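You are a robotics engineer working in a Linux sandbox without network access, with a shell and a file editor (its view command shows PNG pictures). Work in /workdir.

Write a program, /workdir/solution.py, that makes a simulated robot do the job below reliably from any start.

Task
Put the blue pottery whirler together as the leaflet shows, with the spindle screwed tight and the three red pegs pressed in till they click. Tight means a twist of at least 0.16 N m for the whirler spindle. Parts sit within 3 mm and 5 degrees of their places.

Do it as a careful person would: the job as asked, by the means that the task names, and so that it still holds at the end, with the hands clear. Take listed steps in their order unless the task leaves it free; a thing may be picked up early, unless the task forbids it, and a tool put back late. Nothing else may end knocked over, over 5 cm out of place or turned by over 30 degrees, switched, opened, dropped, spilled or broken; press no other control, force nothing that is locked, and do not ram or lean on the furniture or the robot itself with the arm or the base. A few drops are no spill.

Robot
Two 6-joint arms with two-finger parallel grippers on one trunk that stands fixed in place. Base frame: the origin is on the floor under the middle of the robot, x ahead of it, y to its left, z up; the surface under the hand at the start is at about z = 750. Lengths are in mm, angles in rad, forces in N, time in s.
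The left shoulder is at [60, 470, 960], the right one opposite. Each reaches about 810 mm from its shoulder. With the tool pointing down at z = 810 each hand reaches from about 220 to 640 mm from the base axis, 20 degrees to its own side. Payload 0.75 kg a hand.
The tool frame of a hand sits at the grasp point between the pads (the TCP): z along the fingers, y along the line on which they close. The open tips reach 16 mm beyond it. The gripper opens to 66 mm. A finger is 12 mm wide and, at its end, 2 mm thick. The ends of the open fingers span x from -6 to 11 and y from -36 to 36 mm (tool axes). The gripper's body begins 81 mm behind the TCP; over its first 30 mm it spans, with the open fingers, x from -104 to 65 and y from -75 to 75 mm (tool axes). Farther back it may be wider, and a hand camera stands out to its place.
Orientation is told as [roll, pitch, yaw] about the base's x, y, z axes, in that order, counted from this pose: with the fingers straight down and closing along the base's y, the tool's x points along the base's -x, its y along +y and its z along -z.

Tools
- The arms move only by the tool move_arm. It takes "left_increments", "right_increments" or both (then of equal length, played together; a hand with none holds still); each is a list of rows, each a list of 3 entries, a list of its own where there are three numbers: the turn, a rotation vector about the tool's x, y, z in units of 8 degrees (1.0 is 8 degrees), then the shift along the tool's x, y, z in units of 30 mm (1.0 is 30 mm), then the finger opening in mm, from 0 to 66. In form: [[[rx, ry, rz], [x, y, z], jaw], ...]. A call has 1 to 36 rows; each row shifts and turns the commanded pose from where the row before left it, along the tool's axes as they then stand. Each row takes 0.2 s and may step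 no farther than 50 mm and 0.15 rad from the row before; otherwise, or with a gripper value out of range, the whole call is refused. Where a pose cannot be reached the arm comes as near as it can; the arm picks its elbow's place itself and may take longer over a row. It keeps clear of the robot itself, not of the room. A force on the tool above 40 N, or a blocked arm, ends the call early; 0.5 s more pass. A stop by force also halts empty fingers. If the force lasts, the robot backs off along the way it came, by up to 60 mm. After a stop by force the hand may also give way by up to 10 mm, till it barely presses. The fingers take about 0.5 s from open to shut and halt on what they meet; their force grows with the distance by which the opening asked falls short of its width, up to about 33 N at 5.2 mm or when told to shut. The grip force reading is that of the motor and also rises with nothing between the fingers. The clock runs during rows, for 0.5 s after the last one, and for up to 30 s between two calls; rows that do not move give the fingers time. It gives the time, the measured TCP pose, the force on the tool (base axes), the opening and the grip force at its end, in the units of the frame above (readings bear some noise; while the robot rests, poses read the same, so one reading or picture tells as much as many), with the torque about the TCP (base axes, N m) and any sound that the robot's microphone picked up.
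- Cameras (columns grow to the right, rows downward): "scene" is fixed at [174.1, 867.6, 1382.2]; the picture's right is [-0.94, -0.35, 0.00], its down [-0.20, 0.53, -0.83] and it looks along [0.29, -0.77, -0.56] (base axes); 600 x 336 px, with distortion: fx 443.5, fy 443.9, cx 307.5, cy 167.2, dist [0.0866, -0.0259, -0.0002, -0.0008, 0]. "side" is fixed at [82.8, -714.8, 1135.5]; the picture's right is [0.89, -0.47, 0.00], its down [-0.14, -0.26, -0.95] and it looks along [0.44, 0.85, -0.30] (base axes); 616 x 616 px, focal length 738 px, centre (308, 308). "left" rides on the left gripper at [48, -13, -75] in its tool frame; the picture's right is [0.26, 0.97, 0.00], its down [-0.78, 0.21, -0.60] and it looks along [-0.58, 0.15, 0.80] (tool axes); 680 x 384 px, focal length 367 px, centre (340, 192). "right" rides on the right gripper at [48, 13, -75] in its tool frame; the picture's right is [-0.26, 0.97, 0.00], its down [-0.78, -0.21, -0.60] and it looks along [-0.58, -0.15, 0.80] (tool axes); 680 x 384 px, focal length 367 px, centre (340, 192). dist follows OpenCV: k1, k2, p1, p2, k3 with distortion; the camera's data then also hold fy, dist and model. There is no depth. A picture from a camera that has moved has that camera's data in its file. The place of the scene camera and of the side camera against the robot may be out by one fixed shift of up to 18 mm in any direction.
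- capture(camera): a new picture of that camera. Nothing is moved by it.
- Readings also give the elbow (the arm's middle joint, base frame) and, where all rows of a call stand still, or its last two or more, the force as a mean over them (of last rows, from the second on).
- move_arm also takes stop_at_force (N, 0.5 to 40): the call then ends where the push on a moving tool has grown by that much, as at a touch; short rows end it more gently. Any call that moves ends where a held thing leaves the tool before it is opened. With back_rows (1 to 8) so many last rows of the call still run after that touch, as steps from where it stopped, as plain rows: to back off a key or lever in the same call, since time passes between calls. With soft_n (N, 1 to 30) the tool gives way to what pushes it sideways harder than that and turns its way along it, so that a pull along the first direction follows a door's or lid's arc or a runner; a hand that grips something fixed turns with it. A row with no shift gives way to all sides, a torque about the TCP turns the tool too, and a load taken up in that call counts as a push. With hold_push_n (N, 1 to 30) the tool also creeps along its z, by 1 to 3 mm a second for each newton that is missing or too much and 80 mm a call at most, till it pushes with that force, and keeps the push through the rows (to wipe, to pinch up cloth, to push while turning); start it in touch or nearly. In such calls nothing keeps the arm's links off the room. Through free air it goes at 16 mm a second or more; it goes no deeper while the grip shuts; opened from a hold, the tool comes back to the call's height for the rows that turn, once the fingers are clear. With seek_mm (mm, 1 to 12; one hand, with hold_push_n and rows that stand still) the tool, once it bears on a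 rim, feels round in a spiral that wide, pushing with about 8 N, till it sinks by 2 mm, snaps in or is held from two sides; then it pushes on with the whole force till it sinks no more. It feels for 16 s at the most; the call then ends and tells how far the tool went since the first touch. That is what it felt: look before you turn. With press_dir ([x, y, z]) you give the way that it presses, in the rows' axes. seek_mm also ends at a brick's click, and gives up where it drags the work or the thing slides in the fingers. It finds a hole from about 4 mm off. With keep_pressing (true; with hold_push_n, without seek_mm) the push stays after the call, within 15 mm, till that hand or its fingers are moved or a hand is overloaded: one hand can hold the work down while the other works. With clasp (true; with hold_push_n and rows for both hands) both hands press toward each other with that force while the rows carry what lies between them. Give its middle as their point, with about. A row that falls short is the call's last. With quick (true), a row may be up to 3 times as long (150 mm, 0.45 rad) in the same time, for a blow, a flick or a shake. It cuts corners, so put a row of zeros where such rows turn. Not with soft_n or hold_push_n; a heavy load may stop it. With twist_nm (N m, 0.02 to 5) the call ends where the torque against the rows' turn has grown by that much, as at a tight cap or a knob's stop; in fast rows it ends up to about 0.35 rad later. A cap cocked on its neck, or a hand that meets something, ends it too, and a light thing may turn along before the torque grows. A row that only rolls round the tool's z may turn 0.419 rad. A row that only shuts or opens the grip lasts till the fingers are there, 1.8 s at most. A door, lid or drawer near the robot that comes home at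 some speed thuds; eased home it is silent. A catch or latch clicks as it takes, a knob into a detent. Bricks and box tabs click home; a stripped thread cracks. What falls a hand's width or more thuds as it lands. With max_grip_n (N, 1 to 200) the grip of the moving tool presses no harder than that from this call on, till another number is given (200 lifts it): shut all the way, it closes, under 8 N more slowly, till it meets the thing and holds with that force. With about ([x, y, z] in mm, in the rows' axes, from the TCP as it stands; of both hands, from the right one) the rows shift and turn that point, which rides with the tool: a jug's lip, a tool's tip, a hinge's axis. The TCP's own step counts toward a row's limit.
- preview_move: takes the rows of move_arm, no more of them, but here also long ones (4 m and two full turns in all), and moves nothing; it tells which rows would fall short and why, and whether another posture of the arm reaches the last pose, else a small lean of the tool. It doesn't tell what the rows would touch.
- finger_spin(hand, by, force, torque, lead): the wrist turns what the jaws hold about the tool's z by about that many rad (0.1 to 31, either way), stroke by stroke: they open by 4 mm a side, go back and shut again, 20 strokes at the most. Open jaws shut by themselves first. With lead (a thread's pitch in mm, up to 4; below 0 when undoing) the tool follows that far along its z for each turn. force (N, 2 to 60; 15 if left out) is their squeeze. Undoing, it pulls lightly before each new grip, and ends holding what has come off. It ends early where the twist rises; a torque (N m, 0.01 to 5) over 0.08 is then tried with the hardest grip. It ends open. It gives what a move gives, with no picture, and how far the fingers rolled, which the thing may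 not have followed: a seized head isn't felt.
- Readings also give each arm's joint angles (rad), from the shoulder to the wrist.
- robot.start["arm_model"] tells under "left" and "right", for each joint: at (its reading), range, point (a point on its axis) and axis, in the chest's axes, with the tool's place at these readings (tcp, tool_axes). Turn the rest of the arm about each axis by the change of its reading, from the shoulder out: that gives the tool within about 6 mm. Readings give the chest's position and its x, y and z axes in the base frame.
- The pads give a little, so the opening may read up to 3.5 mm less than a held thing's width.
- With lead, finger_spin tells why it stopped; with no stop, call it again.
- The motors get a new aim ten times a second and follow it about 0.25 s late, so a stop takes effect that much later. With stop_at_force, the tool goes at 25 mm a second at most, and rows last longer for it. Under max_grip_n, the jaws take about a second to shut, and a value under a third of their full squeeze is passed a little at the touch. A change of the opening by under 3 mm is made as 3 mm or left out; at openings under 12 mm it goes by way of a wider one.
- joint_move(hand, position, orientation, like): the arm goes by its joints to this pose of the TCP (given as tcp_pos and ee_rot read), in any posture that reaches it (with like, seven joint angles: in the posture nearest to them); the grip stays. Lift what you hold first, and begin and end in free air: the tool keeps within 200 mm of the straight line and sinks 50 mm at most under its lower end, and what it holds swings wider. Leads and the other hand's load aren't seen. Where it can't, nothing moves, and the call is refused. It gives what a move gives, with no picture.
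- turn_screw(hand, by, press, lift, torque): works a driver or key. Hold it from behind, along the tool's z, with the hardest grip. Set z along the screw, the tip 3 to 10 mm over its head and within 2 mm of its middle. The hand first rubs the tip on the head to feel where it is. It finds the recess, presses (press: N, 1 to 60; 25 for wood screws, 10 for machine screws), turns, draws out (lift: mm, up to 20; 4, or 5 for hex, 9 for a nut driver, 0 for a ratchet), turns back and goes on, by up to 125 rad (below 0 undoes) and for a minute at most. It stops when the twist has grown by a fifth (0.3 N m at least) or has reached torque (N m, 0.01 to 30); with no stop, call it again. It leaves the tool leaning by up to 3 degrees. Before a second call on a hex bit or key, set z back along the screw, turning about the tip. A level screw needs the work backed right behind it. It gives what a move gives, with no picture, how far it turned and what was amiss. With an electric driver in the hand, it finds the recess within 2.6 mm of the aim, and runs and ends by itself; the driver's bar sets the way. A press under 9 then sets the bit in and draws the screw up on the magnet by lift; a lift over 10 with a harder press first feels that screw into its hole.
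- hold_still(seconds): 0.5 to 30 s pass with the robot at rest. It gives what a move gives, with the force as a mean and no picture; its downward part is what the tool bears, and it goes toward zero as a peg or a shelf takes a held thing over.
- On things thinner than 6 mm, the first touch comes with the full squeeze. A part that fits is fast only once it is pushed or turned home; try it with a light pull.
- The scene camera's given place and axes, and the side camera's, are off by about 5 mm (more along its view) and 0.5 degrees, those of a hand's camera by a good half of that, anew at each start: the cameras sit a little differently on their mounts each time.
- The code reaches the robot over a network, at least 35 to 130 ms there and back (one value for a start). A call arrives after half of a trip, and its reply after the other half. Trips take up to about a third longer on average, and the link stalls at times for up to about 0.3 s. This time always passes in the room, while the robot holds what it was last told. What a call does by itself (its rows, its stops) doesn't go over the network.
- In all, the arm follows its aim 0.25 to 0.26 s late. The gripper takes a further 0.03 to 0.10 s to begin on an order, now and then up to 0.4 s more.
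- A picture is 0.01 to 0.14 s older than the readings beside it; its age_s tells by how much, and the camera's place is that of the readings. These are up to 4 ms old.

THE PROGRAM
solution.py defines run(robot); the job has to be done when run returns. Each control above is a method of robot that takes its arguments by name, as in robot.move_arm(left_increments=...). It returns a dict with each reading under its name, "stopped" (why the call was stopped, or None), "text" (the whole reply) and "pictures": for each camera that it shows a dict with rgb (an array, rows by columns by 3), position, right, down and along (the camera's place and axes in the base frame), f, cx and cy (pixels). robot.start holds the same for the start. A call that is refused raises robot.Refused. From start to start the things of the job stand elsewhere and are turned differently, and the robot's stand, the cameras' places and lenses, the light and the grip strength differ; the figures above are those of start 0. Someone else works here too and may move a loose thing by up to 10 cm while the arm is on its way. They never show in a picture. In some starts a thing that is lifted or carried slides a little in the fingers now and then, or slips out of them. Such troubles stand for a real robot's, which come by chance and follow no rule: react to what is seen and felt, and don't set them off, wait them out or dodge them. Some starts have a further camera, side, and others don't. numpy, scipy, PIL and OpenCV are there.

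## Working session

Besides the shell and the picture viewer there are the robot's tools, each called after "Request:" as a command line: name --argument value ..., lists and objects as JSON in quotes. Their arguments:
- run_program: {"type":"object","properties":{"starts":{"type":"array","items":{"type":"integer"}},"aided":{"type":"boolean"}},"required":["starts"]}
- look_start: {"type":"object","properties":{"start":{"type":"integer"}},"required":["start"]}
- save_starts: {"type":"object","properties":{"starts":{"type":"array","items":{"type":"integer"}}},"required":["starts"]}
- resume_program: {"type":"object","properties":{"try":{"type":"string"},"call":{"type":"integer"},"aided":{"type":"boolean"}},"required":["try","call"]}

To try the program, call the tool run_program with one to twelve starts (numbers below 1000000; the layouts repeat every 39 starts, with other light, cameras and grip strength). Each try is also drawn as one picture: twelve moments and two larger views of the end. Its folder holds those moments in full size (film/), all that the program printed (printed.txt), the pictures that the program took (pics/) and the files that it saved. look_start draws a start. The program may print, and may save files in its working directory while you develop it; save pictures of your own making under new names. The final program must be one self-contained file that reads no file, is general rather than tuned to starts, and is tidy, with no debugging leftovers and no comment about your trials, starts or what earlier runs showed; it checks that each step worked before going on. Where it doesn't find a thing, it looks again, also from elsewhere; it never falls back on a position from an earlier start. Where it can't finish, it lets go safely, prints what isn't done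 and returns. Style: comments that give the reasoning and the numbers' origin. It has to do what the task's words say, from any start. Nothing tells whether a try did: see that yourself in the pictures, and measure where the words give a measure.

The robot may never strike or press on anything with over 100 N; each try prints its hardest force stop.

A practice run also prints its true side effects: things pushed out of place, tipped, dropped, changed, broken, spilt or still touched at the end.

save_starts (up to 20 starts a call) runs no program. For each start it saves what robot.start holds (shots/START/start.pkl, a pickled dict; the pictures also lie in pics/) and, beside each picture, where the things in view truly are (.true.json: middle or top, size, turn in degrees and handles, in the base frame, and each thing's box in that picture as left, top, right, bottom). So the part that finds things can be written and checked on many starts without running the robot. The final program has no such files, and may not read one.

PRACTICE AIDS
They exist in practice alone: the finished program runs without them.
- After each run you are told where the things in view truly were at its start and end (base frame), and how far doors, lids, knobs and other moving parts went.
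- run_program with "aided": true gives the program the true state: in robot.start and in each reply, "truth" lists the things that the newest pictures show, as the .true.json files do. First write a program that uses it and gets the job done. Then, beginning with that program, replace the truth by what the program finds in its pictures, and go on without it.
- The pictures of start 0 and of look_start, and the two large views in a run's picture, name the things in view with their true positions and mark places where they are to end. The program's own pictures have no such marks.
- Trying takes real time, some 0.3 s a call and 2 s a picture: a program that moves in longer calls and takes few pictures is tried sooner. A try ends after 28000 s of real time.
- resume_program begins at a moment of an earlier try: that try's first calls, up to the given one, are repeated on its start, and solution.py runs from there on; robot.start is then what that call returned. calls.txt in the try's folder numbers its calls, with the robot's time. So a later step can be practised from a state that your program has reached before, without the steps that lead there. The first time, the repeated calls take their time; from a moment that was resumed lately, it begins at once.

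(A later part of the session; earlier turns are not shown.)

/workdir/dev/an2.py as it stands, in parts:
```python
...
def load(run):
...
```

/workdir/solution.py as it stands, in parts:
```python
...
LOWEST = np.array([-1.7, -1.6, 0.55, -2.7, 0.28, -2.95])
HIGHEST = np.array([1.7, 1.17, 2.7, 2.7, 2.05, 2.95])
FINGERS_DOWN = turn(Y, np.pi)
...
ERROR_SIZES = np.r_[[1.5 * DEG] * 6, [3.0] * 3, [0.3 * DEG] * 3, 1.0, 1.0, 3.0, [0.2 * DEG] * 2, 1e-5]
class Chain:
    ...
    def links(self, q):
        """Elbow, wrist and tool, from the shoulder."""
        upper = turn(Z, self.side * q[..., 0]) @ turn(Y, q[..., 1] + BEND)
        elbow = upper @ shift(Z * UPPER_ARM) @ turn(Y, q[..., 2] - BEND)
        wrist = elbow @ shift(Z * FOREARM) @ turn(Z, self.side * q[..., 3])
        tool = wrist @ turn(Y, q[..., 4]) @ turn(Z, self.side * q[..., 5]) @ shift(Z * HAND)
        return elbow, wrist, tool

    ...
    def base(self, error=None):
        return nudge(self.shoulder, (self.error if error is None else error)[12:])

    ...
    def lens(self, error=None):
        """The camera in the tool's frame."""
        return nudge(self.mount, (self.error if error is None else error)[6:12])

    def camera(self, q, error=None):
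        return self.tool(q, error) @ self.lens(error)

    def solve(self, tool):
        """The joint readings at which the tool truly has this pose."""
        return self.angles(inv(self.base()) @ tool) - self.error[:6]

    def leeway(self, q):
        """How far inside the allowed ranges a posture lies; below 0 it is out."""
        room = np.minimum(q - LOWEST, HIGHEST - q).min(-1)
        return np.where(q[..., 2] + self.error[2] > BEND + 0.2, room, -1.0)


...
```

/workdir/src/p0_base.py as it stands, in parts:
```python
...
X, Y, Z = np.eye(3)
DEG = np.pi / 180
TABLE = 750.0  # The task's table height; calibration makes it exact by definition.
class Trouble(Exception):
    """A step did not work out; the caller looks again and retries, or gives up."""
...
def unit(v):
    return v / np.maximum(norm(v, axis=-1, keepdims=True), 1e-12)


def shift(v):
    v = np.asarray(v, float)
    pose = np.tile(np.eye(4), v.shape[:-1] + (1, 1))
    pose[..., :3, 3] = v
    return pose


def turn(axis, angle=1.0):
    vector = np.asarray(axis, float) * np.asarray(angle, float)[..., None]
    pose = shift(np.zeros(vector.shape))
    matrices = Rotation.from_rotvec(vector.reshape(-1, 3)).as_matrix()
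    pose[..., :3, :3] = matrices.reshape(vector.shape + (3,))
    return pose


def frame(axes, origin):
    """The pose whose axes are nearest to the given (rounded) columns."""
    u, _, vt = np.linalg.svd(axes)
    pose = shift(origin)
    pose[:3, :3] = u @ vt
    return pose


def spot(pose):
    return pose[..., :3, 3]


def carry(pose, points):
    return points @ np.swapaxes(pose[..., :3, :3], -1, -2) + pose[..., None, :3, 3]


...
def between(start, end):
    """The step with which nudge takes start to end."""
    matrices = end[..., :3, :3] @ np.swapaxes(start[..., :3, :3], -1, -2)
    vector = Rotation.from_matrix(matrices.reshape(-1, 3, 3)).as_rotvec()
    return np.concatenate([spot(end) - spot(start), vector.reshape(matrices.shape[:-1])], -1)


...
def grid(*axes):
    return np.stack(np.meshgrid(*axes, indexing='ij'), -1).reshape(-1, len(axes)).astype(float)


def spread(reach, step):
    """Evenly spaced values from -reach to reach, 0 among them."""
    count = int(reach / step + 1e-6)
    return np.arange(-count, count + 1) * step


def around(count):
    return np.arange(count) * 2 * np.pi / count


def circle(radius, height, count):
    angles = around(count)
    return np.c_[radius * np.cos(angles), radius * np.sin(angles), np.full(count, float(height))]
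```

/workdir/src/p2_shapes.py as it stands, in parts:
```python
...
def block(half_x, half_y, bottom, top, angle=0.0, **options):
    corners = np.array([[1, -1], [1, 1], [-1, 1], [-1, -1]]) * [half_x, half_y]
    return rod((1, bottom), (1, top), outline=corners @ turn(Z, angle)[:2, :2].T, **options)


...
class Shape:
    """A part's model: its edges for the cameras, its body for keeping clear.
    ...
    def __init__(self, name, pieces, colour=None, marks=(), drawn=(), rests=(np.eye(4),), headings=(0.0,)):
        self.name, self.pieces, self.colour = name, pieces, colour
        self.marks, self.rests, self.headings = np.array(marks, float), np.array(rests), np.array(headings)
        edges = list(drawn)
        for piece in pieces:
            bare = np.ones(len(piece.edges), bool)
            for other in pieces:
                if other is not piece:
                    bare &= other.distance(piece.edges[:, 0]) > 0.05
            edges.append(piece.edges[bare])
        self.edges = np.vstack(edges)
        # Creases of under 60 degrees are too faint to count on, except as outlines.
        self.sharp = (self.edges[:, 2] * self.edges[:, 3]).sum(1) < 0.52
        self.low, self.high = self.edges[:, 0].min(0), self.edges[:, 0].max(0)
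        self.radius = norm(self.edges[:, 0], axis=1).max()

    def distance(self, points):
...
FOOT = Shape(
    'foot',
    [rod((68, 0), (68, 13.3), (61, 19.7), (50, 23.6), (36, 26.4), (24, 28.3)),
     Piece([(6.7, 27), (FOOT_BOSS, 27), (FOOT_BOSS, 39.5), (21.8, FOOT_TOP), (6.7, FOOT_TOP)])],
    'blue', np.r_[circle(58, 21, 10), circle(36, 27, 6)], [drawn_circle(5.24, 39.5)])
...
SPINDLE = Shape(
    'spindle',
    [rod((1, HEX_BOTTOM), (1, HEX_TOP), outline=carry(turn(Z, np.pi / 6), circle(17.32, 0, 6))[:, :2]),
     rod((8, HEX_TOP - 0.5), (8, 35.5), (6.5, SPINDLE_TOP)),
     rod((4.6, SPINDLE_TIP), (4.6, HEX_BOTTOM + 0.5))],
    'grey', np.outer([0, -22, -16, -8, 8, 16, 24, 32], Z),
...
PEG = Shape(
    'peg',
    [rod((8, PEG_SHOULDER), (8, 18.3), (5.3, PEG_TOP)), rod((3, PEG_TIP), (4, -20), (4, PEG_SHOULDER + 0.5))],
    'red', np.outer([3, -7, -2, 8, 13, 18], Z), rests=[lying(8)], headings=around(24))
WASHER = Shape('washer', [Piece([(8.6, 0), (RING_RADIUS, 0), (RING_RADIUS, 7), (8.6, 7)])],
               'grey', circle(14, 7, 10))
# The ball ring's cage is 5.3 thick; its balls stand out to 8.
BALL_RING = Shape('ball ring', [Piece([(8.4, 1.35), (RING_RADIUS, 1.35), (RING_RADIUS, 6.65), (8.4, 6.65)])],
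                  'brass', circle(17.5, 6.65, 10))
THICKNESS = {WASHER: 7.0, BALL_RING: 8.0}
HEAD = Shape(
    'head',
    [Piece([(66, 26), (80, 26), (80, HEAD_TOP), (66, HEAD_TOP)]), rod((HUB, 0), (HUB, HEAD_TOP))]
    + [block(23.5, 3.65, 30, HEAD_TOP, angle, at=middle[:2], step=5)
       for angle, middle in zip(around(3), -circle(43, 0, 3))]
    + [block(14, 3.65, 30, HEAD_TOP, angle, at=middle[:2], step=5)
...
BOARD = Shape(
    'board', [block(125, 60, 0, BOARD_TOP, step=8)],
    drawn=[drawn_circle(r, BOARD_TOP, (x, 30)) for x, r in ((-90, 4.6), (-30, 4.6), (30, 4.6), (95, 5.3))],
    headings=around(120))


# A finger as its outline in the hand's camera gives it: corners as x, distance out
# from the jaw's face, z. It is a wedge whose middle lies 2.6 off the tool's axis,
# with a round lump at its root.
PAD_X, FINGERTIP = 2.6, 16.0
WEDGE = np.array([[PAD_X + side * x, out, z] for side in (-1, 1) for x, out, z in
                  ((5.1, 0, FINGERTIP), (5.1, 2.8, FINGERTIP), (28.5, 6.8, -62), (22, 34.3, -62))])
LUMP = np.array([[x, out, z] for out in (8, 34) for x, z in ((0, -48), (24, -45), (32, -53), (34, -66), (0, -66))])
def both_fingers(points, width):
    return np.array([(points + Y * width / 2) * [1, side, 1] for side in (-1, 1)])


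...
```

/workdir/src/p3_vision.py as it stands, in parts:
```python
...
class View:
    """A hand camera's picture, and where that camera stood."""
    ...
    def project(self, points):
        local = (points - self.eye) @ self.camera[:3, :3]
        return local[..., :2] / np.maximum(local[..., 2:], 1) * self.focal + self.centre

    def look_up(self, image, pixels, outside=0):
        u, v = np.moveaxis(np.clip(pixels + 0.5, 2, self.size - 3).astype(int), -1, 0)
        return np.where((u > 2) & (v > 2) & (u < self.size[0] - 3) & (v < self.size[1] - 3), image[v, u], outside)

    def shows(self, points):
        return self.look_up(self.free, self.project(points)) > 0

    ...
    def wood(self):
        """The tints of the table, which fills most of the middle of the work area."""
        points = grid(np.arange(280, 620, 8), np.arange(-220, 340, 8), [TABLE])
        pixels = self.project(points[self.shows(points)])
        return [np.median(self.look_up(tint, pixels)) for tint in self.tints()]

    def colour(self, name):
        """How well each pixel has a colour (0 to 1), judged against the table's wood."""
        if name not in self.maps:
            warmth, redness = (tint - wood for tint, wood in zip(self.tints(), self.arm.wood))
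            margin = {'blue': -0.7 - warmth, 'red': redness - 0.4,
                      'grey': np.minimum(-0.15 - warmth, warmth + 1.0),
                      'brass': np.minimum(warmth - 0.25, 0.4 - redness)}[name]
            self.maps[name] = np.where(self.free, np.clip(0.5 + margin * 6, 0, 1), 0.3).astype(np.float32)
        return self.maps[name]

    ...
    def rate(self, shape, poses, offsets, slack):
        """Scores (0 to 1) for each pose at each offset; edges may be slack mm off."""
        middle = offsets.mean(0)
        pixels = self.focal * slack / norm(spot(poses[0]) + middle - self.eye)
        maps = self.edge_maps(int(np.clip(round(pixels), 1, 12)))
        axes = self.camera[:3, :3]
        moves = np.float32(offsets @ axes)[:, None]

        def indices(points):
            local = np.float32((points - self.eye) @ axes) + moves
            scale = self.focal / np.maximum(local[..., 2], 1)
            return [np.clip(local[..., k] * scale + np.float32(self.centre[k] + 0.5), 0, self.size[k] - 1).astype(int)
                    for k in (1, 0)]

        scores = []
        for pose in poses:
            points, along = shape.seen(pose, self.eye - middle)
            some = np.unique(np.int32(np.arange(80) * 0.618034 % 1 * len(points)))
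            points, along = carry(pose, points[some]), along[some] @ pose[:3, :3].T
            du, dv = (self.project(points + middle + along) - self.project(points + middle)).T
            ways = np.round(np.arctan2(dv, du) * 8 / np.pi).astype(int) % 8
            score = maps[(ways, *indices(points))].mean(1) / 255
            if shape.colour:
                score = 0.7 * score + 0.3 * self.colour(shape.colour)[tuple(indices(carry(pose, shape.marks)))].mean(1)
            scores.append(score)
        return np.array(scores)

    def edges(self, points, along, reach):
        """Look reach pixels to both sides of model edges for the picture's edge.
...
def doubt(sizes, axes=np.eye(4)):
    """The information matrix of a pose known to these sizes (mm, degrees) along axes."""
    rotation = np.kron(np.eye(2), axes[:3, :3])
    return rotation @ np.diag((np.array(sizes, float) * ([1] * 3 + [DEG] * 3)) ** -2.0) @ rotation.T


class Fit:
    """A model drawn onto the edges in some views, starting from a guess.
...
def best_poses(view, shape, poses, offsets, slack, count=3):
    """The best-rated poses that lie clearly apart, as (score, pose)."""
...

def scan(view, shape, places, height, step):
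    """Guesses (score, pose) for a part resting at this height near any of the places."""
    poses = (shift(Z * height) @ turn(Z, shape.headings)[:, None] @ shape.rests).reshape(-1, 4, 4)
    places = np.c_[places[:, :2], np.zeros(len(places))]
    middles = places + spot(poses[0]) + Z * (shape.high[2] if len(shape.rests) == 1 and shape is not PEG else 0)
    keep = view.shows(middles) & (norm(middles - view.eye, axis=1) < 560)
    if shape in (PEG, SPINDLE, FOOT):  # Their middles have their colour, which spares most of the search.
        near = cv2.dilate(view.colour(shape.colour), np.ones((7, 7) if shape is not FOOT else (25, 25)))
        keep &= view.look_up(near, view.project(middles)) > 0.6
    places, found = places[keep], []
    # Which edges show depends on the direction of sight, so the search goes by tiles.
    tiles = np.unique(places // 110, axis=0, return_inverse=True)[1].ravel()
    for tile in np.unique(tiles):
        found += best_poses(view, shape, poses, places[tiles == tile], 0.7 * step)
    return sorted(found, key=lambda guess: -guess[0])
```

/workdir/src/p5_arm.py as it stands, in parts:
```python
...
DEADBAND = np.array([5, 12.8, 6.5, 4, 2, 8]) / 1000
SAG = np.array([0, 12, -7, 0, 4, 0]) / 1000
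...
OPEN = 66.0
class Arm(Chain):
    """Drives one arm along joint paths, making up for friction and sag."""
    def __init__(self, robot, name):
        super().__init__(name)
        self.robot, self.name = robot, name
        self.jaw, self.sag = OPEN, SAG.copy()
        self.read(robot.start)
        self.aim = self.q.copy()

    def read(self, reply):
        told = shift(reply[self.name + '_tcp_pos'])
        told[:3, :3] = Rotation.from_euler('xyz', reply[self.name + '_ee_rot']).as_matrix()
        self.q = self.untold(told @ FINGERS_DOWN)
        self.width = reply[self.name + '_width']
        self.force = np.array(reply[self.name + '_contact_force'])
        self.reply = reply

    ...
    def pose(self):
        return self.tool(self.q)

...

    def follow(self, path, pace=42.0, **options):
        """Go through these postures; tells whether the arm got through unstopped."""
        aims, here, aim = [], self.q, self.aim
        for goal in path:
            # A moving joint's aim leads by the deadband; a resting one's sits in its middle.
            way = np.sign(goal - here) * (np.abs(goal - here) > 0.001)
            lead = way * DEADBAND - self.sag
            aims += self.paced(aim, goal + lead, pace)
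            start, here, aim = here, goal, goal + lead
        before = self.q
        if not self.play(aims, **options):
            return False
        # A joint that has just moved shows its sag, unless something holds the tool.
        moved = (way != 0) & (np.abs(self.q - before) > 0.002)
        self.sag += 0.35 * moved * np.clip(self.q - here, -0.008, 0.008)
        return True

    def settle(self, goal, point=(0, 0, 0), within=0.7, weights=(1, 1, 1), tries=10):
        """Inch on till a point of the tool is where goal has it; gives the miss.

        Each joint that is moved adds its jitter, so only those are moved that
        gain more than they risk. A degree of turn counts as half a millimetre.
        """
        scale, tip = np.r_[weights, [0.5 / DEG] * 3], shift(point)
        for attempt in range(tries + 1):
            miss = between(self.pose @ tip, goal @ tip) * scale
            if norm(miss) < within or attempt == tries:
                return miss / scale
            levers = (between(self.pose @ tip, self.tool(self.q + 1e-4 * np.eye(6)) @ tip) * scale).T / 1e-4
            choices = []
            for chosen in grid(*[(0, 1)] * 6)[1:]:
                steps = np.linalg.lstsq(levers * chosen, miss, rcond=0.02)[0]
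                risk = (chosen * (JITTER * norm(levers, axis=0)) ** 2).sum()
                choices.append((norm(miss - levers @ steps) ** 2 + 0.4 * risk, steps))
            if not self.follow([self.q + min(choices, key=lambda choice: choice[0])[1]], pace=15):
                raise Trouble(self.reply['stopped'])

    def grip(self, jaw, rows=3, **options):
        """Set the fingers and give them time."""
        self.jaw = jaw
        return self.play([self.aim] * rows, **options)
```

View /tmp/a.png

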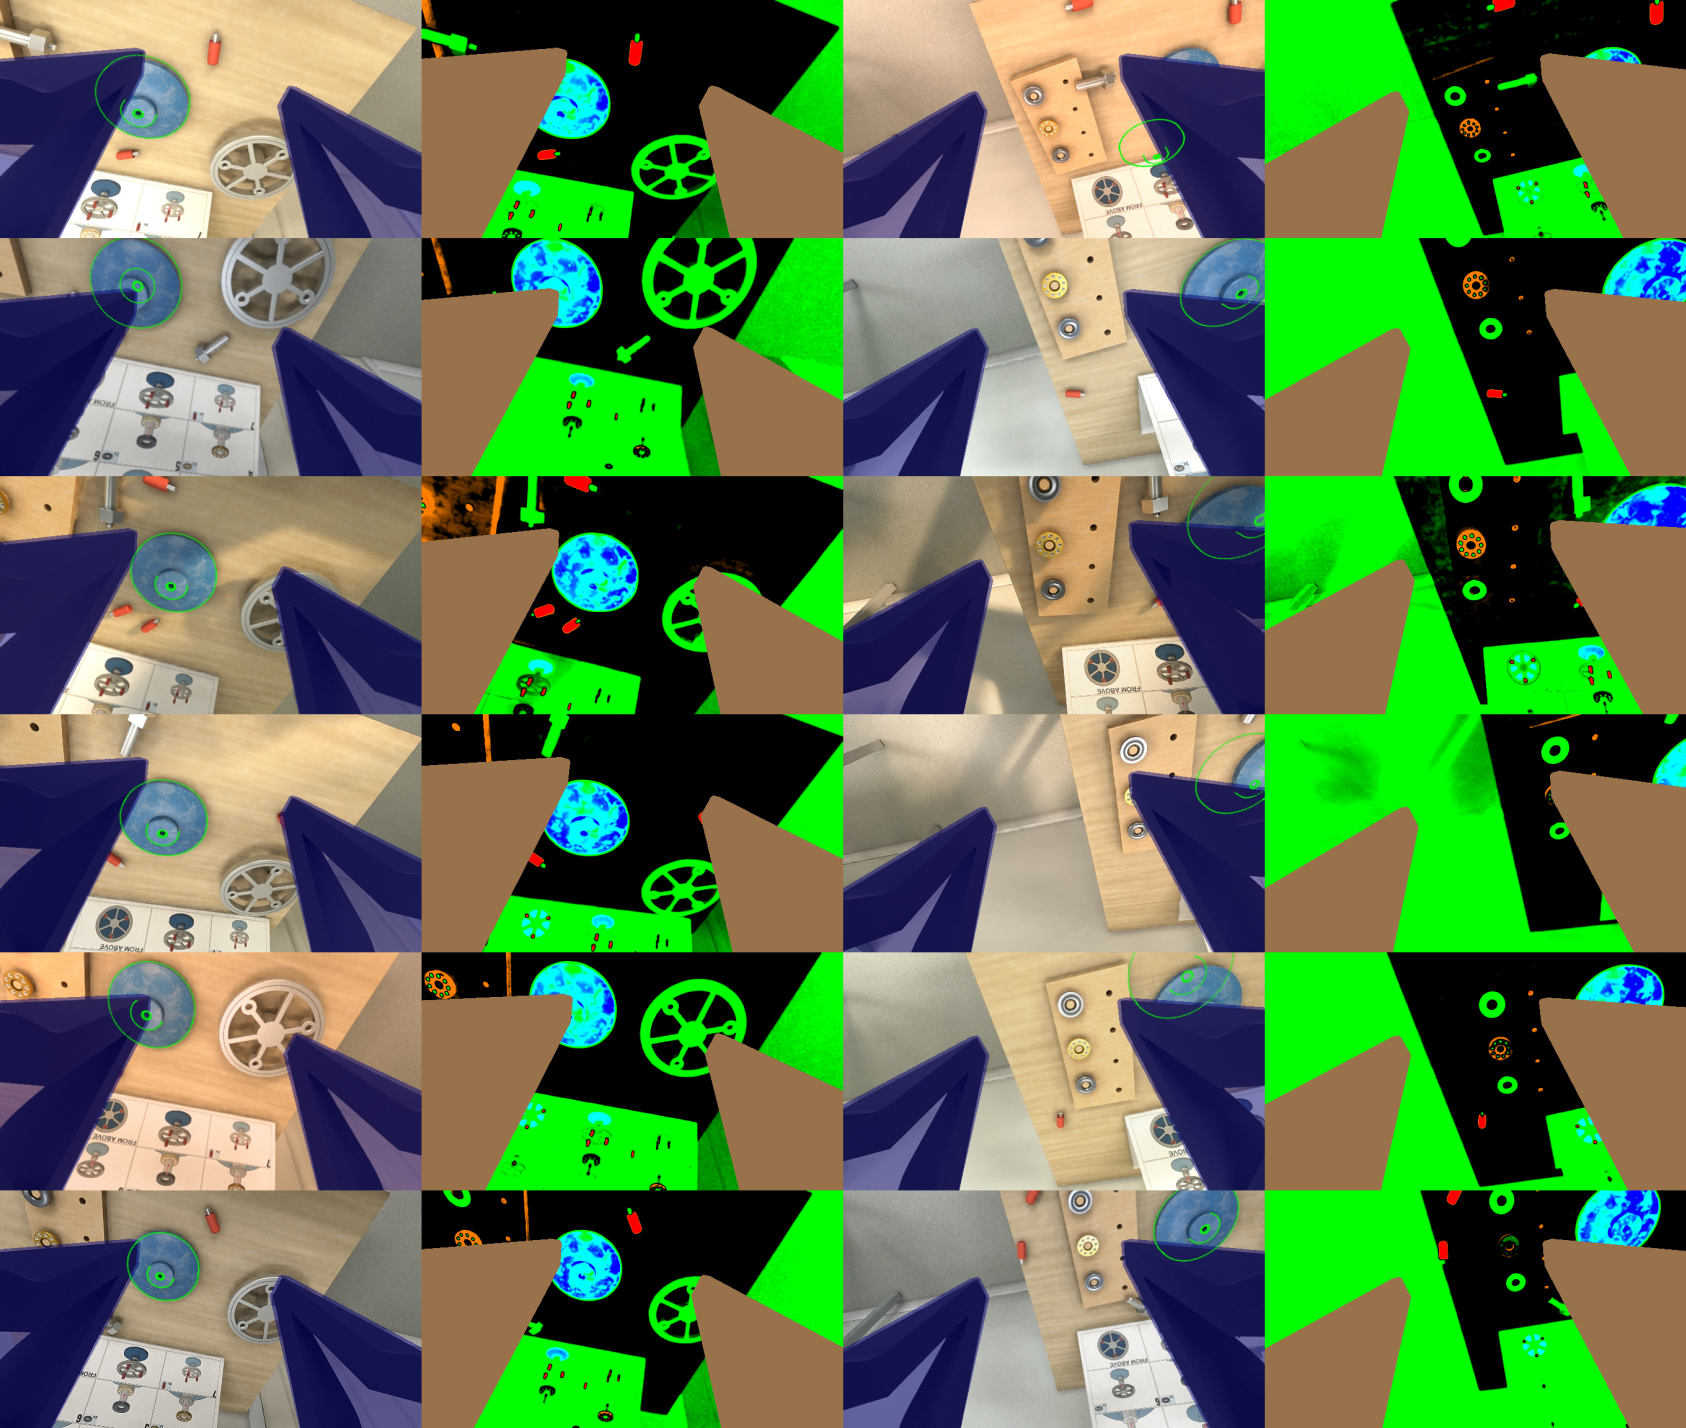

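```bash
cd /workdir && python3 - <<'E'
p='/workdir/src/p2_shapes.py';s=open(p).read()
s=s.replace("""               'grey', circle(14, 7, 10))""","""               'grey', circle(16, 7, 10))""")
s=s.replace("""                  'brass', circle(17.5, 6.65, 10))""","""                  'warm', circle(17.5, 6.65, 10))""")
s=s.replace("""    headings=around(120))

""","""    headings=around(120))
# The leaflet is 420 wide and 306 tall, and leans back by 30 degrees from its lower edge.
LEANING = turn(Y, 30 * DEG)
LEAFLET = Shape('leaflet', [block(1, 210, 0, 306, step=14)], 'grey', grid([-1], spread(200, 50), [12, 150]),
                rests=[LEANING], headings=spread(21, 3) * DEG)
""")
open(p,'w').write(s)
p='/workdir/src/p3_vision.py';s=open(p).read()
s=s.replace("""'brass': np.minimum(warmth - 0.25, 0.4 - redness)}[name]""","""'warm': np.minimum(warmth + 0.15, 0.4 - redness)}[name]  # Wood and brass.""")
s=s[:s.index("def scan(")]+'''def scan(view, shape, places, step):
    """Guesses (score, pose) for a part that rests on any of these places."""
    poses = (turn(Z, shape.headings)[:, None] @ shape.rests).reshape(-1, 4, 4)
    middles = places + carry(poses[0], shape.middle[None])
    keep = view.shows(middles) & (norm(middles - view.eye, axis=1) < 560)
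    if shape in (PEG, SPINDLE, FOOT):  # Their middles have their colour, which spares most of the search.
        near = cv2.dilate(view.colour(shape.colour), np.ones((25, 25) if shape is FOOT else (7, 7)))
        keep &= view.look_up(near, view.project(middles)) > 0.6
    # Wood shows round a real part, but not round the leaflet's drawings or things on the floor.
    round_about = view.project(places[keep, None] + circle(min(shape.radius, 85) + 8, 0, 12))
    places, found = places[keep][view.look_up(view.colour('warm'), round_about, 0.3).mean(1) > 0.3], []
    # Which edges show depends on the direction of sight, so the search goes by tiles.
    tiles = np.unique(places // 110, axis=0, return_inverse=True)[1].ravel()
    for tile in np.unique(tiles):
        found += best_poses(view, shape, poses, places[tiles == tile], 0.7 * step)
    return sorted(found, key=lambda guess: -guess[0])


'''
open(p,'w').write(s)
p='/workdir/src/p2_shapes.py';s=open(p).read()
s=s.replace("""        self.radius = norm(self.edges[:, 0], axis=1).max()
""","""        self.middle = (self.low + self.high) / 2
        self.radius = norm(self.edges[:, 0] - self.middle, axis=1).max()
        self.skin = self.edges[scattered(len(self.edges), 120), 0]
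""")
open(p,'w').write(s)
p='/workdir/src/p3_vision.py';s=open(p).read()
s=s.replace("some = np.unique(np.int32(np.arange(80) * 0.618034 % 1 * len(points)))","some = scattered(len(points), 80)")
open(p,'w').write(s)
p='/workdir/src/p0_base.py';s=open(p).read()
s=s.replace('''def circle(''','''def scattered(total, count):
    """Up to count indices, spread by the golden ratio so that no pattern is missed."""
    return np.unique(np.int32(np.arange(count) * 0.618034 % 1 * total))


def circle(''')
open(p,'w').write(s)
E
cat > src/p4_room.py <<'E'
# ------------------------------------------------------------- keeping clear

class Thing:
    """A part and where it is believed to be."""

    def __init__(self, shape, pose):
        self.shape, self.pose = shape, pose

    @property
    def middle(self):
        return carry(self.pose, self.shape.middle[None])[0]

    def distance(self, points):
        """Exact enough within 40 mm; farther off, the distance to a ball or box round it."""
        distance = norm(points - self.middle, axis=-1) - self.shape.radius
        near = distance < 40
        if near.any():
            local = carry(inv(self.pose), points[near])
            boxed = np.maximum(self.shape.low - local, local - self.shape.high).max(-1)
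            boxed[boxed < 25] = self.shape.distance(local[boxed < 25])
            distance[near] = boxed
        return distance


def finger_points():
    """Points all over a finger's wedge, closest together at its tip."""
    tips, roots = WEDGE[[0, 1, 4, 5]], WEDGE[[2, 3, 6, 7]]
    rings = tips + (roots - tips) * (np.array([0, 4, 8, 13, 19, 26, 34, 44, 55, 66, 78]) / 78)[:, None, None]
    return np.concatenate([rings, (rings[:, :2] + rings[:, 2:]) / 2], 1).reshape(-1, 3)


FINGER = np.r_[finger_points(), LUMP]
# The gripper's body in the tool's frame, measured with the other hand's camera:
# the fingers' rail, the camera, the large box opposite it, and the wrist.
BOX = grid([-116, -88, -62], [-24, 0, 24], [-98, -120, -142])
BODY = np.r_[grid([-29, 0, 29], spread(74, 18.5), [-77]), grid([-29, 29], spread(74, 37), [-104]),
             grid([44, 65], [-32, 0, 32], [-74, -96]), BOX, circle(32, -135, 6), circle(32, -170, 6)]
BODY_MARGIN = 7.0  # Covers the gaps between the body's points.


def off_line(points, start, end):
    """Distances of points from stretches (one stretch for each set of points)."""
    run, points = (end - start)[:, None], points - start[:, None]
    share = np.clip((points * run).sum(-1) / (run * run).sum(-1), 0, 1)
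    return norm(points - share[..., None] * run, axis=-1)


class Room:
    """What stands on the table, and how a hand gets past it."""

    def __init__(self):
        self.things = []
        self.unknown = 50.0  # Till all parts are found, anything may lie this high anywhere.
        self.wall = 540.0    # Till the leaflet is found, it may rise anywhere beyond this x.

    def of(self, shape):
        return [thing for thing in self.things if thing.shape is shape]

    def distance(self, points, skip=(), table=True):
        x, _, z = np.moveaxis(points, -1, 0)
        # The robot's own platform ends at x = 165 and is 100 higher than the table.
        distance = np.maximum(x - 170, z - TABLE - 105)
        if table:
            # Fingers may come 2 closer to the table than to things: a touch there does no harm.
            distance = np.minimum(distance, z - TABLE - self.unknown + 2)
        if self.wall and not self.of(LEAFLET):
            distance = np.minimum(distance, (self.wall - x) * np.cos(30 * DEG) + (z - TABLE) * np.sin(30 * DEG))
        for thing in self.things:
            if thing not in skip:
                distance = np.minimum(distance, thing.distance(points))
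        return distance

    def clearance(self, arm, q, jaw, load=None, skip=()):
        """For each posture, the least room round arm, fingers and load (shape, pose in the tool)."""
        elbow, wrist, tool = (arm.base() @ link for link in arm.links(q + arm.error[:6]))
        forearm = spot(wrist)[:, None] + (spot(elbow) - spot(wrist))[:, None] * np.array([[0], [0.2], [0.4]])
        points = [carry(tool, both_fingers(FINGER, jaw).reshape(-1, 3)), carry(tool, BODY), forearm]
        margins = [0, BODY_MARGIN, 50]
        if load:
            points, margins = points + [carry(tool @ load[1], load[0].skin)], margins + [0]
        margins = np.repeat(margins, [len(part[0]) for part in points])
        room = (self.distance(np.concatenate(points, 1), skip) - margins).min(1)
        # The gripper must also stay off its own forearm, upper arm and shoulder.
        shoulder = np.tile(spot(arm.shoulder), (len(q), 1))
        folded = ((off_line(carry(tool, BOX), spot(elbow), spot(wrist)).min(1) < 42)
                  | (off_line(points[1], shoulder, spot(elbow)).min(1) < 70)
                  | (off_line(points[1], shoulder, shoulder - 110 * Z).min(1) < 95))
        return np.where(folded | (arm.leeway(q) < -0.05), -1, room)

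    def route(self, arm, goal, load=None, margin=22.0):
        """Postures that lead the arm to goal, or None.

        The way is straight in the joints, or else arches up from the shoulder.
        Where an end lies closer to things than margin, so may the way near it.
        """
        jaw = min(arm.jaw, OPEN) if load is None else arm.width
        ends = np.minimum(self.clearance(arm, np.array([arm.q, goal]), jaw, load) - 2.5, margin)
        ways = [[goal]]
        for rise, fold in grid([0.12, 0.25, 0.4, 0.65], [1, 0, 1.8]):
            arch = np.array([0, -rise, fold * rise, 0, 0, 0])
            high = np.clip([arm.q + arch, goal + arch], LOWEST, HIGHEST)
            ways += [[high.mean(0), goal], [high[0], goal], [high[1], goal], [*high, goal]]
        ways += [[np.clip(arm.q + arch, LOWEST, HIGHEST), np.r_[waist, PARKED[1:]], high[1], goal]
                 for waist in (arm.q[0], goal[0])]
        for way in ways:
            steps = np.concatenate([np.linspace(a, b, 3 + int(np.abs((b - a) * LEVERS).sum() / 25))
                                    for a, b in zip([arm.q] + way, way)])
            from_ends = np.abs((steps[:, None] - [arm.q, goal]) * LEVERS).max(2)
            needed = np.minimum(margin, (ends + 0.15 * from_ends).min(1))
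            if all((self.clearance(arm, steps[part], jaw, load) >= needed[part]).all()
                   for part in (slice(2, None, 4), slice(None))):
                return way
        return None


LEVERS = np.array([500, 500, 380, 180, 200, 100])  # Roughly how far the gripper goes per rad of each joint.
PARKED = np.array([0.0, -0.5, 2.0, 0.0, 1.6, 0.0])  # Hand high in front of its own shoulder.


E
python3 - <<'E'
p='/workdir/src/p5_arm.py';s=open(p).read()
a=s.index("        # A joint that has just moved shows");b=s.index("    def settle(")
s=s[:a]+'''        if free:
            # What a joint has fallen short by tells its sag and friction in this posture.
            short = np.clip(goal - self.q, -0.012, 0.012) * (way != 0)
            stuck = np.abs(self.q - before) < 0.001
            short = np.where(stuck, way * np.maximum(np.abs(short), 0.004), short)
            self.sag = np.clip(self.sag - 0.38 * short, -0.06, 0.06)
            self.deadband = np.clip(self.deadband + 0.15 * short * way, 0.6 * DEADBAND, 1.7 * DEADBAND)
        return True

'''+s[b:]
s=s.replace("def follow(self, path, pace=42.0, **options):","def follow(self, path, pace=42.0, free=True, **options):")
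s=s.replace('''"""Go through these postures; tells whether the arm got through unstopped."""''','''"""Go through these postures (free: touching nothing); tells whether it ran unstopped."""''')
s=s.replace("way * DEADBAND - self.sag","way * self.deadband - self.sag").replace("start, here, aim = here, goal, goal + lead","here, aim = goal, goal + lead")
s=s.replace("self.jaw, self.sag = OPEN, SAG.copy()","self.jaw, self.sag, self.deadband = OPEN, SAG, DEADBAND")
open(p,'w').write(s)
E
cat > src/p6_eyes.py <<'E'
# ------------------------------------------- looking: calibration and search

ON_TABLE = [30, 30, 1.2, 0.6, 0.6, 30]  # How well (mm, degrees) a level part is known before a fit.
WORK_AREA = grid(np.arange(200, 760, 10), np.arange(-400, 580, 10), [TABLE])
PARTS = {HEAD: 1, BOARD: 1, BALL_RING: 1, WASHER: 2, SPINDLE: 1, PEG: 3}


def ray(pixel):
    """A pixel's direction in a hand camera's frame."""
    return unit(np.r_[np.array(pixel) - (340, 192), 367.4])


class Eyes:
    """Moves the hands about to look: calibrates the arms and finds the parts."""

    def __init__(self, robot):
        self.robot, self.room = robot, Room()
        self.left, self.right = self.arms = Arm(robot, 'left'), Arm(robot, 'right')
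        self.views = []
        self.foot = None
        self.chance = np.random.default_rng(0)

    def travel(self, arm, goal, load=None):
        """Take the arm to a posture; the other one waits out of the way."""
        for mover, target, held in ((self.arms[arm is self.left], PARKED, None), (arm, goal, load)):
            if np.abs(mover.q - target).max() > (0.06 if mover is not arm else 0.001):
                way = self.room.route(mover, target, held)
                if way is None:
                    raise Trouble(f'no free way for the {mover.name} hand')
                if not mover.follow(way, 30 if held else 44):
                    raise Trouble(mover.reply['stopped'])

    def look(self, arm):
        view = View(self.robot.capture(camera=arm.name)['pictures'][arm.name], arm)
        self.views.append(view)
        return view

    def stands(self, arm, target, distances, steepest=90, flattest=40, count=1500):
        """Random postures in which the target shows between the open fingertips."""
        pick = self.chance.uniform
        aim = ray((340, 125))
        cameras = (shift(target) @ turn(Z, pick(-np.pi, np.pi, count))
                   @ turn(Y, (90 - pick(flattest, steepest, count)) * DEG) @ shift(np.outer(pick(*distances, count), Z))
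                   @ turn(Z, pick(-np.pi, np.pi, count)) @ FINGERS_DOWN @ turn(np.cross(aim, Z)))
        q = arm.solve(cameras @ inv(arm.lens()))
        return q[arm.leeway(q) > 0.03]

    def go_to_best(self, arm, postures, costs, margin=20.0):
        """Open the hand at the cheapest of the postures that is clear and can be got to."""
        order = np.argsort(costs)[:400]
        for first in range(0, len(order), 40):
            batch = postures[order[first:first + 40]]
            for goal in batch[self.room.clearance(arm, batch, OPEN) > margin][:4]:
                if self.room.route(arm, goal) is not None:
                    if arm.jaw != OPEN:
                        arm.grip(OPEN)
                    self.travel(arm, goal)
                    return True
        return False

    # The fingertips give each camera's place on its hand, and the foot, seen from
    # several sides, gives the joints' zeros: in truth it stays where it is.

    def see_fingers(self, arm, view):
        """The middle of the open fingertips in the camera's frame."""
        view.free[:] = 1
        guess = best_poses(view, OpenFingers, view.tool[None], grid(*[spread(12, 2)] * 3), 1.5, 1)[0][1]
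        fit = Fit(OpenFingers, guess, [view], doubt([5, 5, 5, 0.3, 0.3, 0.3]), 2)
        if fit.match < 0.5:
            return None
        arm.error[6:9] += (spot(view.tool) - spot(fit.pose)) @ view.tool[:3, :3]
        return carry(inv(view.camera) @ fit.pose, FINGERTIP * Z[None])[0]

    def see_foot(self, view):
        """The foot's fit in a view whose place may still be centimetres off, or None."""
        places = grid(np.arange(200, 760, 6), np.arange(-400, 580, 6), [TABLE])
        guesses = [guess for height in (-14, 0, 14) for guess in scan(view, FOOT, places + height * Z, 6)[:2]]
        fits = [Fit(FOOT, pose, [view], doubt([30, 30, 30, 5, 5, 0.1]), 6) for _, pose in guesses]
        fits = [fit for fit in fits if fit.match > 0.55 and fit.tint > 0.6 and fit.visible > 0.45]
        return max(fits, key=lambda fit: fit.match * fit.visible ** 0.3, default=None)

    def adjust(self, tips, sightings):
        """Least squares for both arms' errors and the foot's place; gives the covariance and misfit."""
        size = len(ERROR_SIZES)
        scales = np.r_[ERROR_SIZES, ERROR_SIZES, 100, 100]

        def misfits(state):
            values, rows = state * scales, [state[:-2]]
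            for arm, error in zip(self.arms, (values[:size], values[size:-2])):
                if tips[arm] is not None:
                    rows.append((carry(arm.lens(error), tips[arm][None])[0] - FINGERTIP * Z) / 0.35)
                own = [sighting[1:] for sighting in sightings if sighting[0] is arm]
                if own:
                    q, seen, weights = (np.array(column) for column in zip(*own))
                    feet = arm.camera(q, error) @ seen
                    off = np.c_[spot(feet) - np.r_[values[-2:], TABLE], -feet[:, 1, 2], feet[:, 0, 2]]
                    rows.append((weights @ off[..., None]).ravel())
            return np.concatenate(rows)

        state = np.r_[self.left.error, self.right.error, self.foot.middle[:2]] / scales
        for _ in range(5):
            misfit = misfits(state)
            slopes = np.array([misfits(state + 1e-4 * step) - misfit for step in np.eye(len(state))]).T / 1e-4
            weights = 1 / (1 + (misfit / 4) ** 2)  # A poor sighting must not drag the rest along.
            covariance = inv(slopes.T @ (slopes * weights[:, None]) + 1e-6 * np.eye(len(state)))
            state -= covariance @ slopes.T @ (weights * misfit)
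        values = state * scales
        self.left.error, self.right.error = values[:size], values[size:-2]
        self.foot.pose = shift(np.r_[values[-2:], TABLE])
        return covariance * np.outer(scales, scales), misfit[2 * size:]

    def telling_stands(self, arm, covariance):
        """Postures to see the foot from, and how little each would tell about this arm."""
        size = len(ERROR_SIZES)
        own = np.r_[np.arange(size) + (size if arm is self.right else 0), -2, -1]
        q = self.stands(arm, self.foot.middle, (215, 400), flattest=28, count=5000)[:500]
        seen = inv(arm.camera(q)) @ self.foot.pose
        slopes = np.stack([between(self.foot.pose, arm.camera(q, arm.error + 1e-3 * step) @ seen) / 1e-3 / step.sum()
                           for step in np.diag(ERROR_SIZES)] + [np.tile(-axis, (len(q), 1)) for axis in np.eye(6)[:2]], 2)
        noise = np.outer(norm(spot(seen), axis=1) / 250, [0.4, 0.4, 0.6, 0.3 * DEG, 0.3 * DEG])
        slopes = slopes[:, :5] / noise[..., None]
        gain = np.linalg.slogdet(np.eye(5) + slopes @ covariance[np.ix_(own, own)] @ slopes.transpose(0, 2, 1))[1]
        return q, 0.15 * np.abs(q - arm.q).max(1) - gain

    def calibrate(self, pictures=7):
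        first = {arm: View(self.robot.start['pictures'][arm.name], arm) for arm in self.arms}
        tips = {arm: self.see_fingers(arm, view) for arm, view in first.items()}
        for arm, view in first.items():
            view.place()
            arm.wood = view.wood()
        self.views += first.values()
        for _ in range(3):
            self.find_foot()
            sightings = []
            covariance = np.diag(np.r_[ERROR_SIZES, ERROR_SIZES, 30, 30] ** 2)
            for arm in (self.right, self.left):
                for _ in range(2 * pictures):
                    count = sum(sighting[0] is arm for sighting in sightings)
                    # At first the hand may be 30 mm from where it seems to be.
                    if count == pictures or not self.go_to_best(arm, *self.telling_stands(arm, covariance),
                                                                margin=45 if count < 2 else 22):
                        break
                    view = self.look(arm)
                    fit = self.see_foot(view)
                    if fit:
                        sightings.append((arm, view.q, inv(view.camera) @ fit.pose, self.weights(fit, view)))
                        covariance, misfit = self.adjust(tips, sightings)
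                        TRACE('calib', arm, fit, misfit)
            # Too few sightings, or ones that disagree, mean that the foot was moved meanwhile.
            if len(sightings) == 2 * pictures and np.mean(np.minimum(misfit ** 2, 50)) < 3:
                for view in self.views:
                    view.place()
                return
            self.views = []
            for arm in self.arms:
                arm.error = np.r_[np.zeros(6), arm.error[6:9], np.zeros(9)]
        raise Trouble('the arms could not be calibrated on the foot')

    @staticmethod
    def weights(fit, view):
        """What turns a sighting's errors in place and tilt into independent ones of size 1."""
        # Edges are good to about half a pixel; the joints' readings to 0.15 mm and 0.05 degrees.
        covariance = inv(fit.knowledge / 0.5 ** 2 + doubt([30, 30, 30, 5, 5, 0.1]))[:5, :5]
        sight = spot(fit.pose) - view.eye
        covariance[:3, :3] += (0.15 ** 2 + (0.05 * DEG * norm(sight)) ** 2) * np.eye(3) + 0.001 ** 2 * np.outer(sight, sight)
        covariance[3:, 3:] += (0.15 * DEG) ** 2 * np.eye(2)
        return inv(np.linalg.cholesky(covariance))

    def find_foot(self):
        """The foot roughly, from the newest pictures or else from further ones."""
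        self.room.things, self.room.wall = [], 540.0
        views = list(self.views)
        for _ in range(14):
            fits = [fit for fit in map(self.see_foot, views) if fit]
            if fits:
                place = spot(max(fits, key=lambda fit: fit.match * fit.visible).pose)
                self.foot = Thing(FOOT, shift(np.r_[place[:2], TABLE]))
                # The leaflet cannot stand nearer than the foot's far rim.
                self.room.things, self.room.wall = [self.foot], place[0] + 80
                return
            views = [self.explore(self.views)]
        raise Trouble('the foot is nowhere to be seen')

    def explore(self, views, wanted=WORK_AREA, gaze=(300, 440)):
        """Take the picture that shows most of those wanted places which the views have not."""
        def shown(camera, free):
            # A place counts only if a part on it would show whole, from near and steep enough.
            local = carry(inv(camera), wanted + 10 * Z)
            pixels = local[..., :2] / np.maximum(local[..., 2:], 1) * self.views[0].focal + self.views[0].centre
            room = self.views[0].look_up(free, pixels) * local[..., 2] / self.views[0].focal
            distance = norm(local, axis=-1)
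            return np.clip(room / 30, 0, 1) * (distance < 500) * (spot(camera)[..., 2:] - TABLE > 0.6 * distance)

        def inland(view):
            return cv2.distanceTransform(np.pad(view.free[1:-1, 1:-1], 1), cv2.DIST_L2, 3)

        # Places count for more where the table is known to be, and for nothing where it is not.
        need = np.ones(len(wanted))
        for view in views:
            need *= 1 - 0.9 * shown(view.camera, inland(view))
        need *= self.room.distance(wanted + 5 * Z, table=False) > 0
        options = []
        for arm in self.arms:
            targets = wanted[self.chance.choice(len(wanted), 2000, p=(need + 1e-9) / (need + 1e-9).sum())]
            q = self.stands(arm, targets, gaze, flattest=45, count=2000)[:150]
            wide = [view for view in self.views if view.arm is arm and view.width > 60] or self.views
            gain = shown(arm.camera(q), inland(wide[0])) @ need
            options.append((-gain / (1 + 0.05 * np.abs(q - arm.q).max(1, initial=0)), q, arm))
        for costs, q, arm in sorted(options, key=lambda option: option[0].min(initial=0)):
            if self.go_to_best(arm, q, costs):
                return self.look(arm)
        raise Trouble('no place to look from')

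    def find_leaflet(self):
        places = grid(self.foot.middle[0] + np.arange(80, 340, 8), np.arange(-250, 450, 12), [TABLE])
        poses = turn(Z, LEAFLET.headings) @ LEANING
        for _ in range(4):
            scores = sum(view.rate(LEAFLET, poses, places, 7) for view in self.views[-16:])
            which, where = np.unravel_index(scores.argmax(), scores.shape)
            fit = Fit(LEAFLET, shift(places[where]) @ poses[which], self.views[-16:], doubt([20, 20, 1, 0.5, 0.5, 5]), 10)
            TRACE('leaflet', fit)
            if fit.match > 0.4 and fit.tint > 0.6:
                self.room.things.append(Thing(LEAFLET, fit.pose))
                return
            self.explore([], places[places[:, 0] < self.foot.middle[0] + 230][::5])


E
cat > dev/trace.py <<'E'
import pickle,time
np.set_printoptions(precision=2,suppress=True,linewidth=220)
def TRACE(tag,*a):
    def f(x):
        if isinstance(x,Fit): return f"[{getattr(x.shape,'name','')} {spot(x.pose)} z{x.pose[:3,2]} m{x.match:.2f} v{x.visible:.2f} t{x.tint:.2f}]"
        if isinstance(x,Chain): return x.name
        if isinstance(x,Thing): return f"<{x.shape.name} {spot(x.pose)} z{x.pose[:3,2]}>"
        if isinstance(x,np.ndarray) and x.size>12: return f"rms{np.sqrt(np.mean(x**2)):.2f}"
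        if isinstance(x,float): return f"{x:.2f}"
        return str(x)
    print(f'{time.process_time():.0f}s',tag,*map(f,a))
def dump_views(e,name='views.pkl'):
    pickle.dump(dict(err=[a.error for a in e.arms],wood=[a.wood for a in e.arms],foot=e.foot.pose,views=[(v.arm.name,v.q,v.width,cv2.imencode('.png',v.rgb)[1]) for v in e.views]),open(name,'wb'))
E
cat > dev/e6.py <<'E'
def run(robot):
    e=Eyes(robot)
    e.calibrate()
    for a in e.arms: print(a.name,a.error[:6]/DEG,a.error[6:9],a.error[9:12]/DEG,a.error[12:15],a.error[15:]/DEG)
    e.find_leaflet()
    for i in range(7): v=e.explore(e.views);TRACE('explore',v.arm,v.eye)
    dump_views(e)
E
cat > build.sh <<'E'
#!/bin/bash
# build.sh experiment.py -> solution.py with tracing ; build.sh -> final
cd /workdir
if [ -n "$1" ]; then cat src/p?_*.py dev/trace.py $1 > solution.py; else cat src/p?_*.py | grep -v '^ *TRACE(' > solution.py; fi
python3 -m py_compile solution.py
E
./build.sh dev/e6.py
```

```text
(no output)
```

Request:
run_program --starts '[0]'

```text
start 0: the program ran to its end; ended at 155 s after 49 calls; force stops 0; side effects: none; picture: runs/008_start0/film.png
truly, at the start (base frame, mm): bearing washer middle [360.0, -115.0, 779.0], turned 90.0 degrees; ball ring middle [435.0, -115.0, 780.0], turned 90.0 degrees; bearing washer middle [510.0, -115.0, 779.0], turned 90.0 degrees; spoked whirler head middle [488.0, 314.0, 770.0], turned -133.0 degrees; whirler spindle middle [315.0, -166.0, 763.0], turned 85.0 degrees; centring peg middle [334.0, 22.0, 758.0], turned -149.0 degrees; centring peg middle [316.0, 171.0, 758.0], turned -140.0 degrees; centring peg middle [641.0, -187.0, 758.0], turned 162.0 degrees; whirler parts board middle [450.0, -85.0, 765.0],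 turned -90.0 degrees; cast whirler foot middle [460.0, 115.0, 771.0], turned -90.0 degrees
truly, at the end (base frame, mm): bearing washer middle [360.0, -115.0, 779.0], turned 90.0 degrees; ball ring middle [435.0, -115.0, 780.0], turned 90.0 degrees; bearing washer middle [510.0, -115.0, 779.0], turned 90.0 degrees; spoked whirler head middle [488.0, 314.0, 770.0], turned -133.0 degrees; whirler spindle middle [315.0, -166.0, 763.0], turned 85.0 degrees; centring peg middle [334.0, 22.0, 758.0], turned -149.0 degrees; centring peg middle [316.0, 171.0, 758.0], turned -140.0 degrees; centring peg middle [641.0, -187.0, 758.0], turned 162.0 degrees
3s calib right [foot [456.81 124.2  756.4 ] z[ 0.01 -0.05  1.  ] m0.96 v0.95 t0.90] [-0.06 -0.05  0.14  0.03  0.04  0.15 -0.    0.01 -0.02  0.15  0.04]
4s calib right [foot [451.9  106.55 739.65] z[0.03 0.03 1.  ] m0.94 v1.00 t0.70] rms0.41
5s calib right [foot [452.86 107.4  746.83] z[0.01 0.02 1.  ] m0.90 v0.97 t0.81] rms0.77
6s calib right [foot [457.91 112.65 749.78] z[-0. -0.  1.] m0.92 v0.94 t0.73] rms0.98
7s calib right [foot [455.47 113.24 749.9 ] z[-0.  0.  1.] m0.88 v0.88 t0.77] rms1.01
9s calib right [foot [455.4  114.04 750.02] z[-0.  0.  1.] m0.91 v1.00 t0.81] rms0.99
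10s calib right [foot [455.6  114.28 750.28] z[-0.  0.  1.] m0.90 v0.93 t0.80] rms1.00
11s calib left [foot [460.74 121.1  751.26] z[ 0.01 -0.02  1.  ] m0.90 v0.95 t0.92] rms0.94
12s calib left [foot [459.96 112.48 748.8 ] z[0.01 0.   1.  ] m0.94 v1.00 t0.94] rms0.90
13s calib left [foot [461.73 112.68 749.6 ] z[ 0. -0.  1.] m0.92 v0.96 t0.72] rms0.87
14s calib left [foot [461.22 109.59 749.89] z[-0. -0.  1.] m0.93 v0.91 t0.88] rms0.85
15s calib left [foot [461.8  108.96 750.  ] z[ 0. -0.  1.] m0.92 v0.94 t0.70] rms0.85
16s calib left [foot [462.01 108.76 750.66] z[ 0. -0.  1.] m0.91 v0.87 t0.74] rms0.89
19s calib left [foot [461.55 108.99 750.21] z[ 0. -0.  1.] m0.90 v0.85 t0.70] rms0.89
left [ 0.74  0.36 -0.67 -0.04 -0.84 -0.15] [ 2.17  1.39 -4.39] [ 0.1   0.04 -0.01] [-0.04 -0.01 -1.69] [-0.12  0.01 -0.  ]
right [-0.53 -0.1  -0.03 -0.72  1.86 -2.78] [ 0.41 -0.99 -5.64] [-0.06 -0.11 -0.08] [ 0.04  0.01 -3.25] [ 0.05  0.1  -0.  ]
24s leaflet [leaflet [662.52 157.69 755.38] z[0.49 0.04 0.87] m0.96 v0.24 t1.00]
24s explore left [ 527.34  382.75 1149.29]
25s explore right [ 322.8  -324.69 1158.65]
25s explore left [ 454.4   342.85 1141.86]
25s explore right [ 491.75 -236.72 1128.57]
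26s explore left [ 257.19  159.6  1158.01]
26s explore left [ 442.68   97.92 1068.66]
27s explore left [ 429.76  484.7  1178.09]
```

```bash
cd /workdir; sed -i "s/'blue': -0.7 - warmth/'blue': -0.6 - warmth/" src/p3_vision.py; sed -i 's/fit.tint > 0.6 and fit.visible > 0.45/fit.tint > 0.45 and fit.visible > 0.45/' src/p6_eyes.py; sed -i 's/^LEANING = turn(Y, 30 \* DEG)/LEANING = shift(5 * Z) @ turn(Y, 30 * DEG)/' src/p2_shapes.py; ./build.sh dev/e6.py
```

```text
(no output)
```

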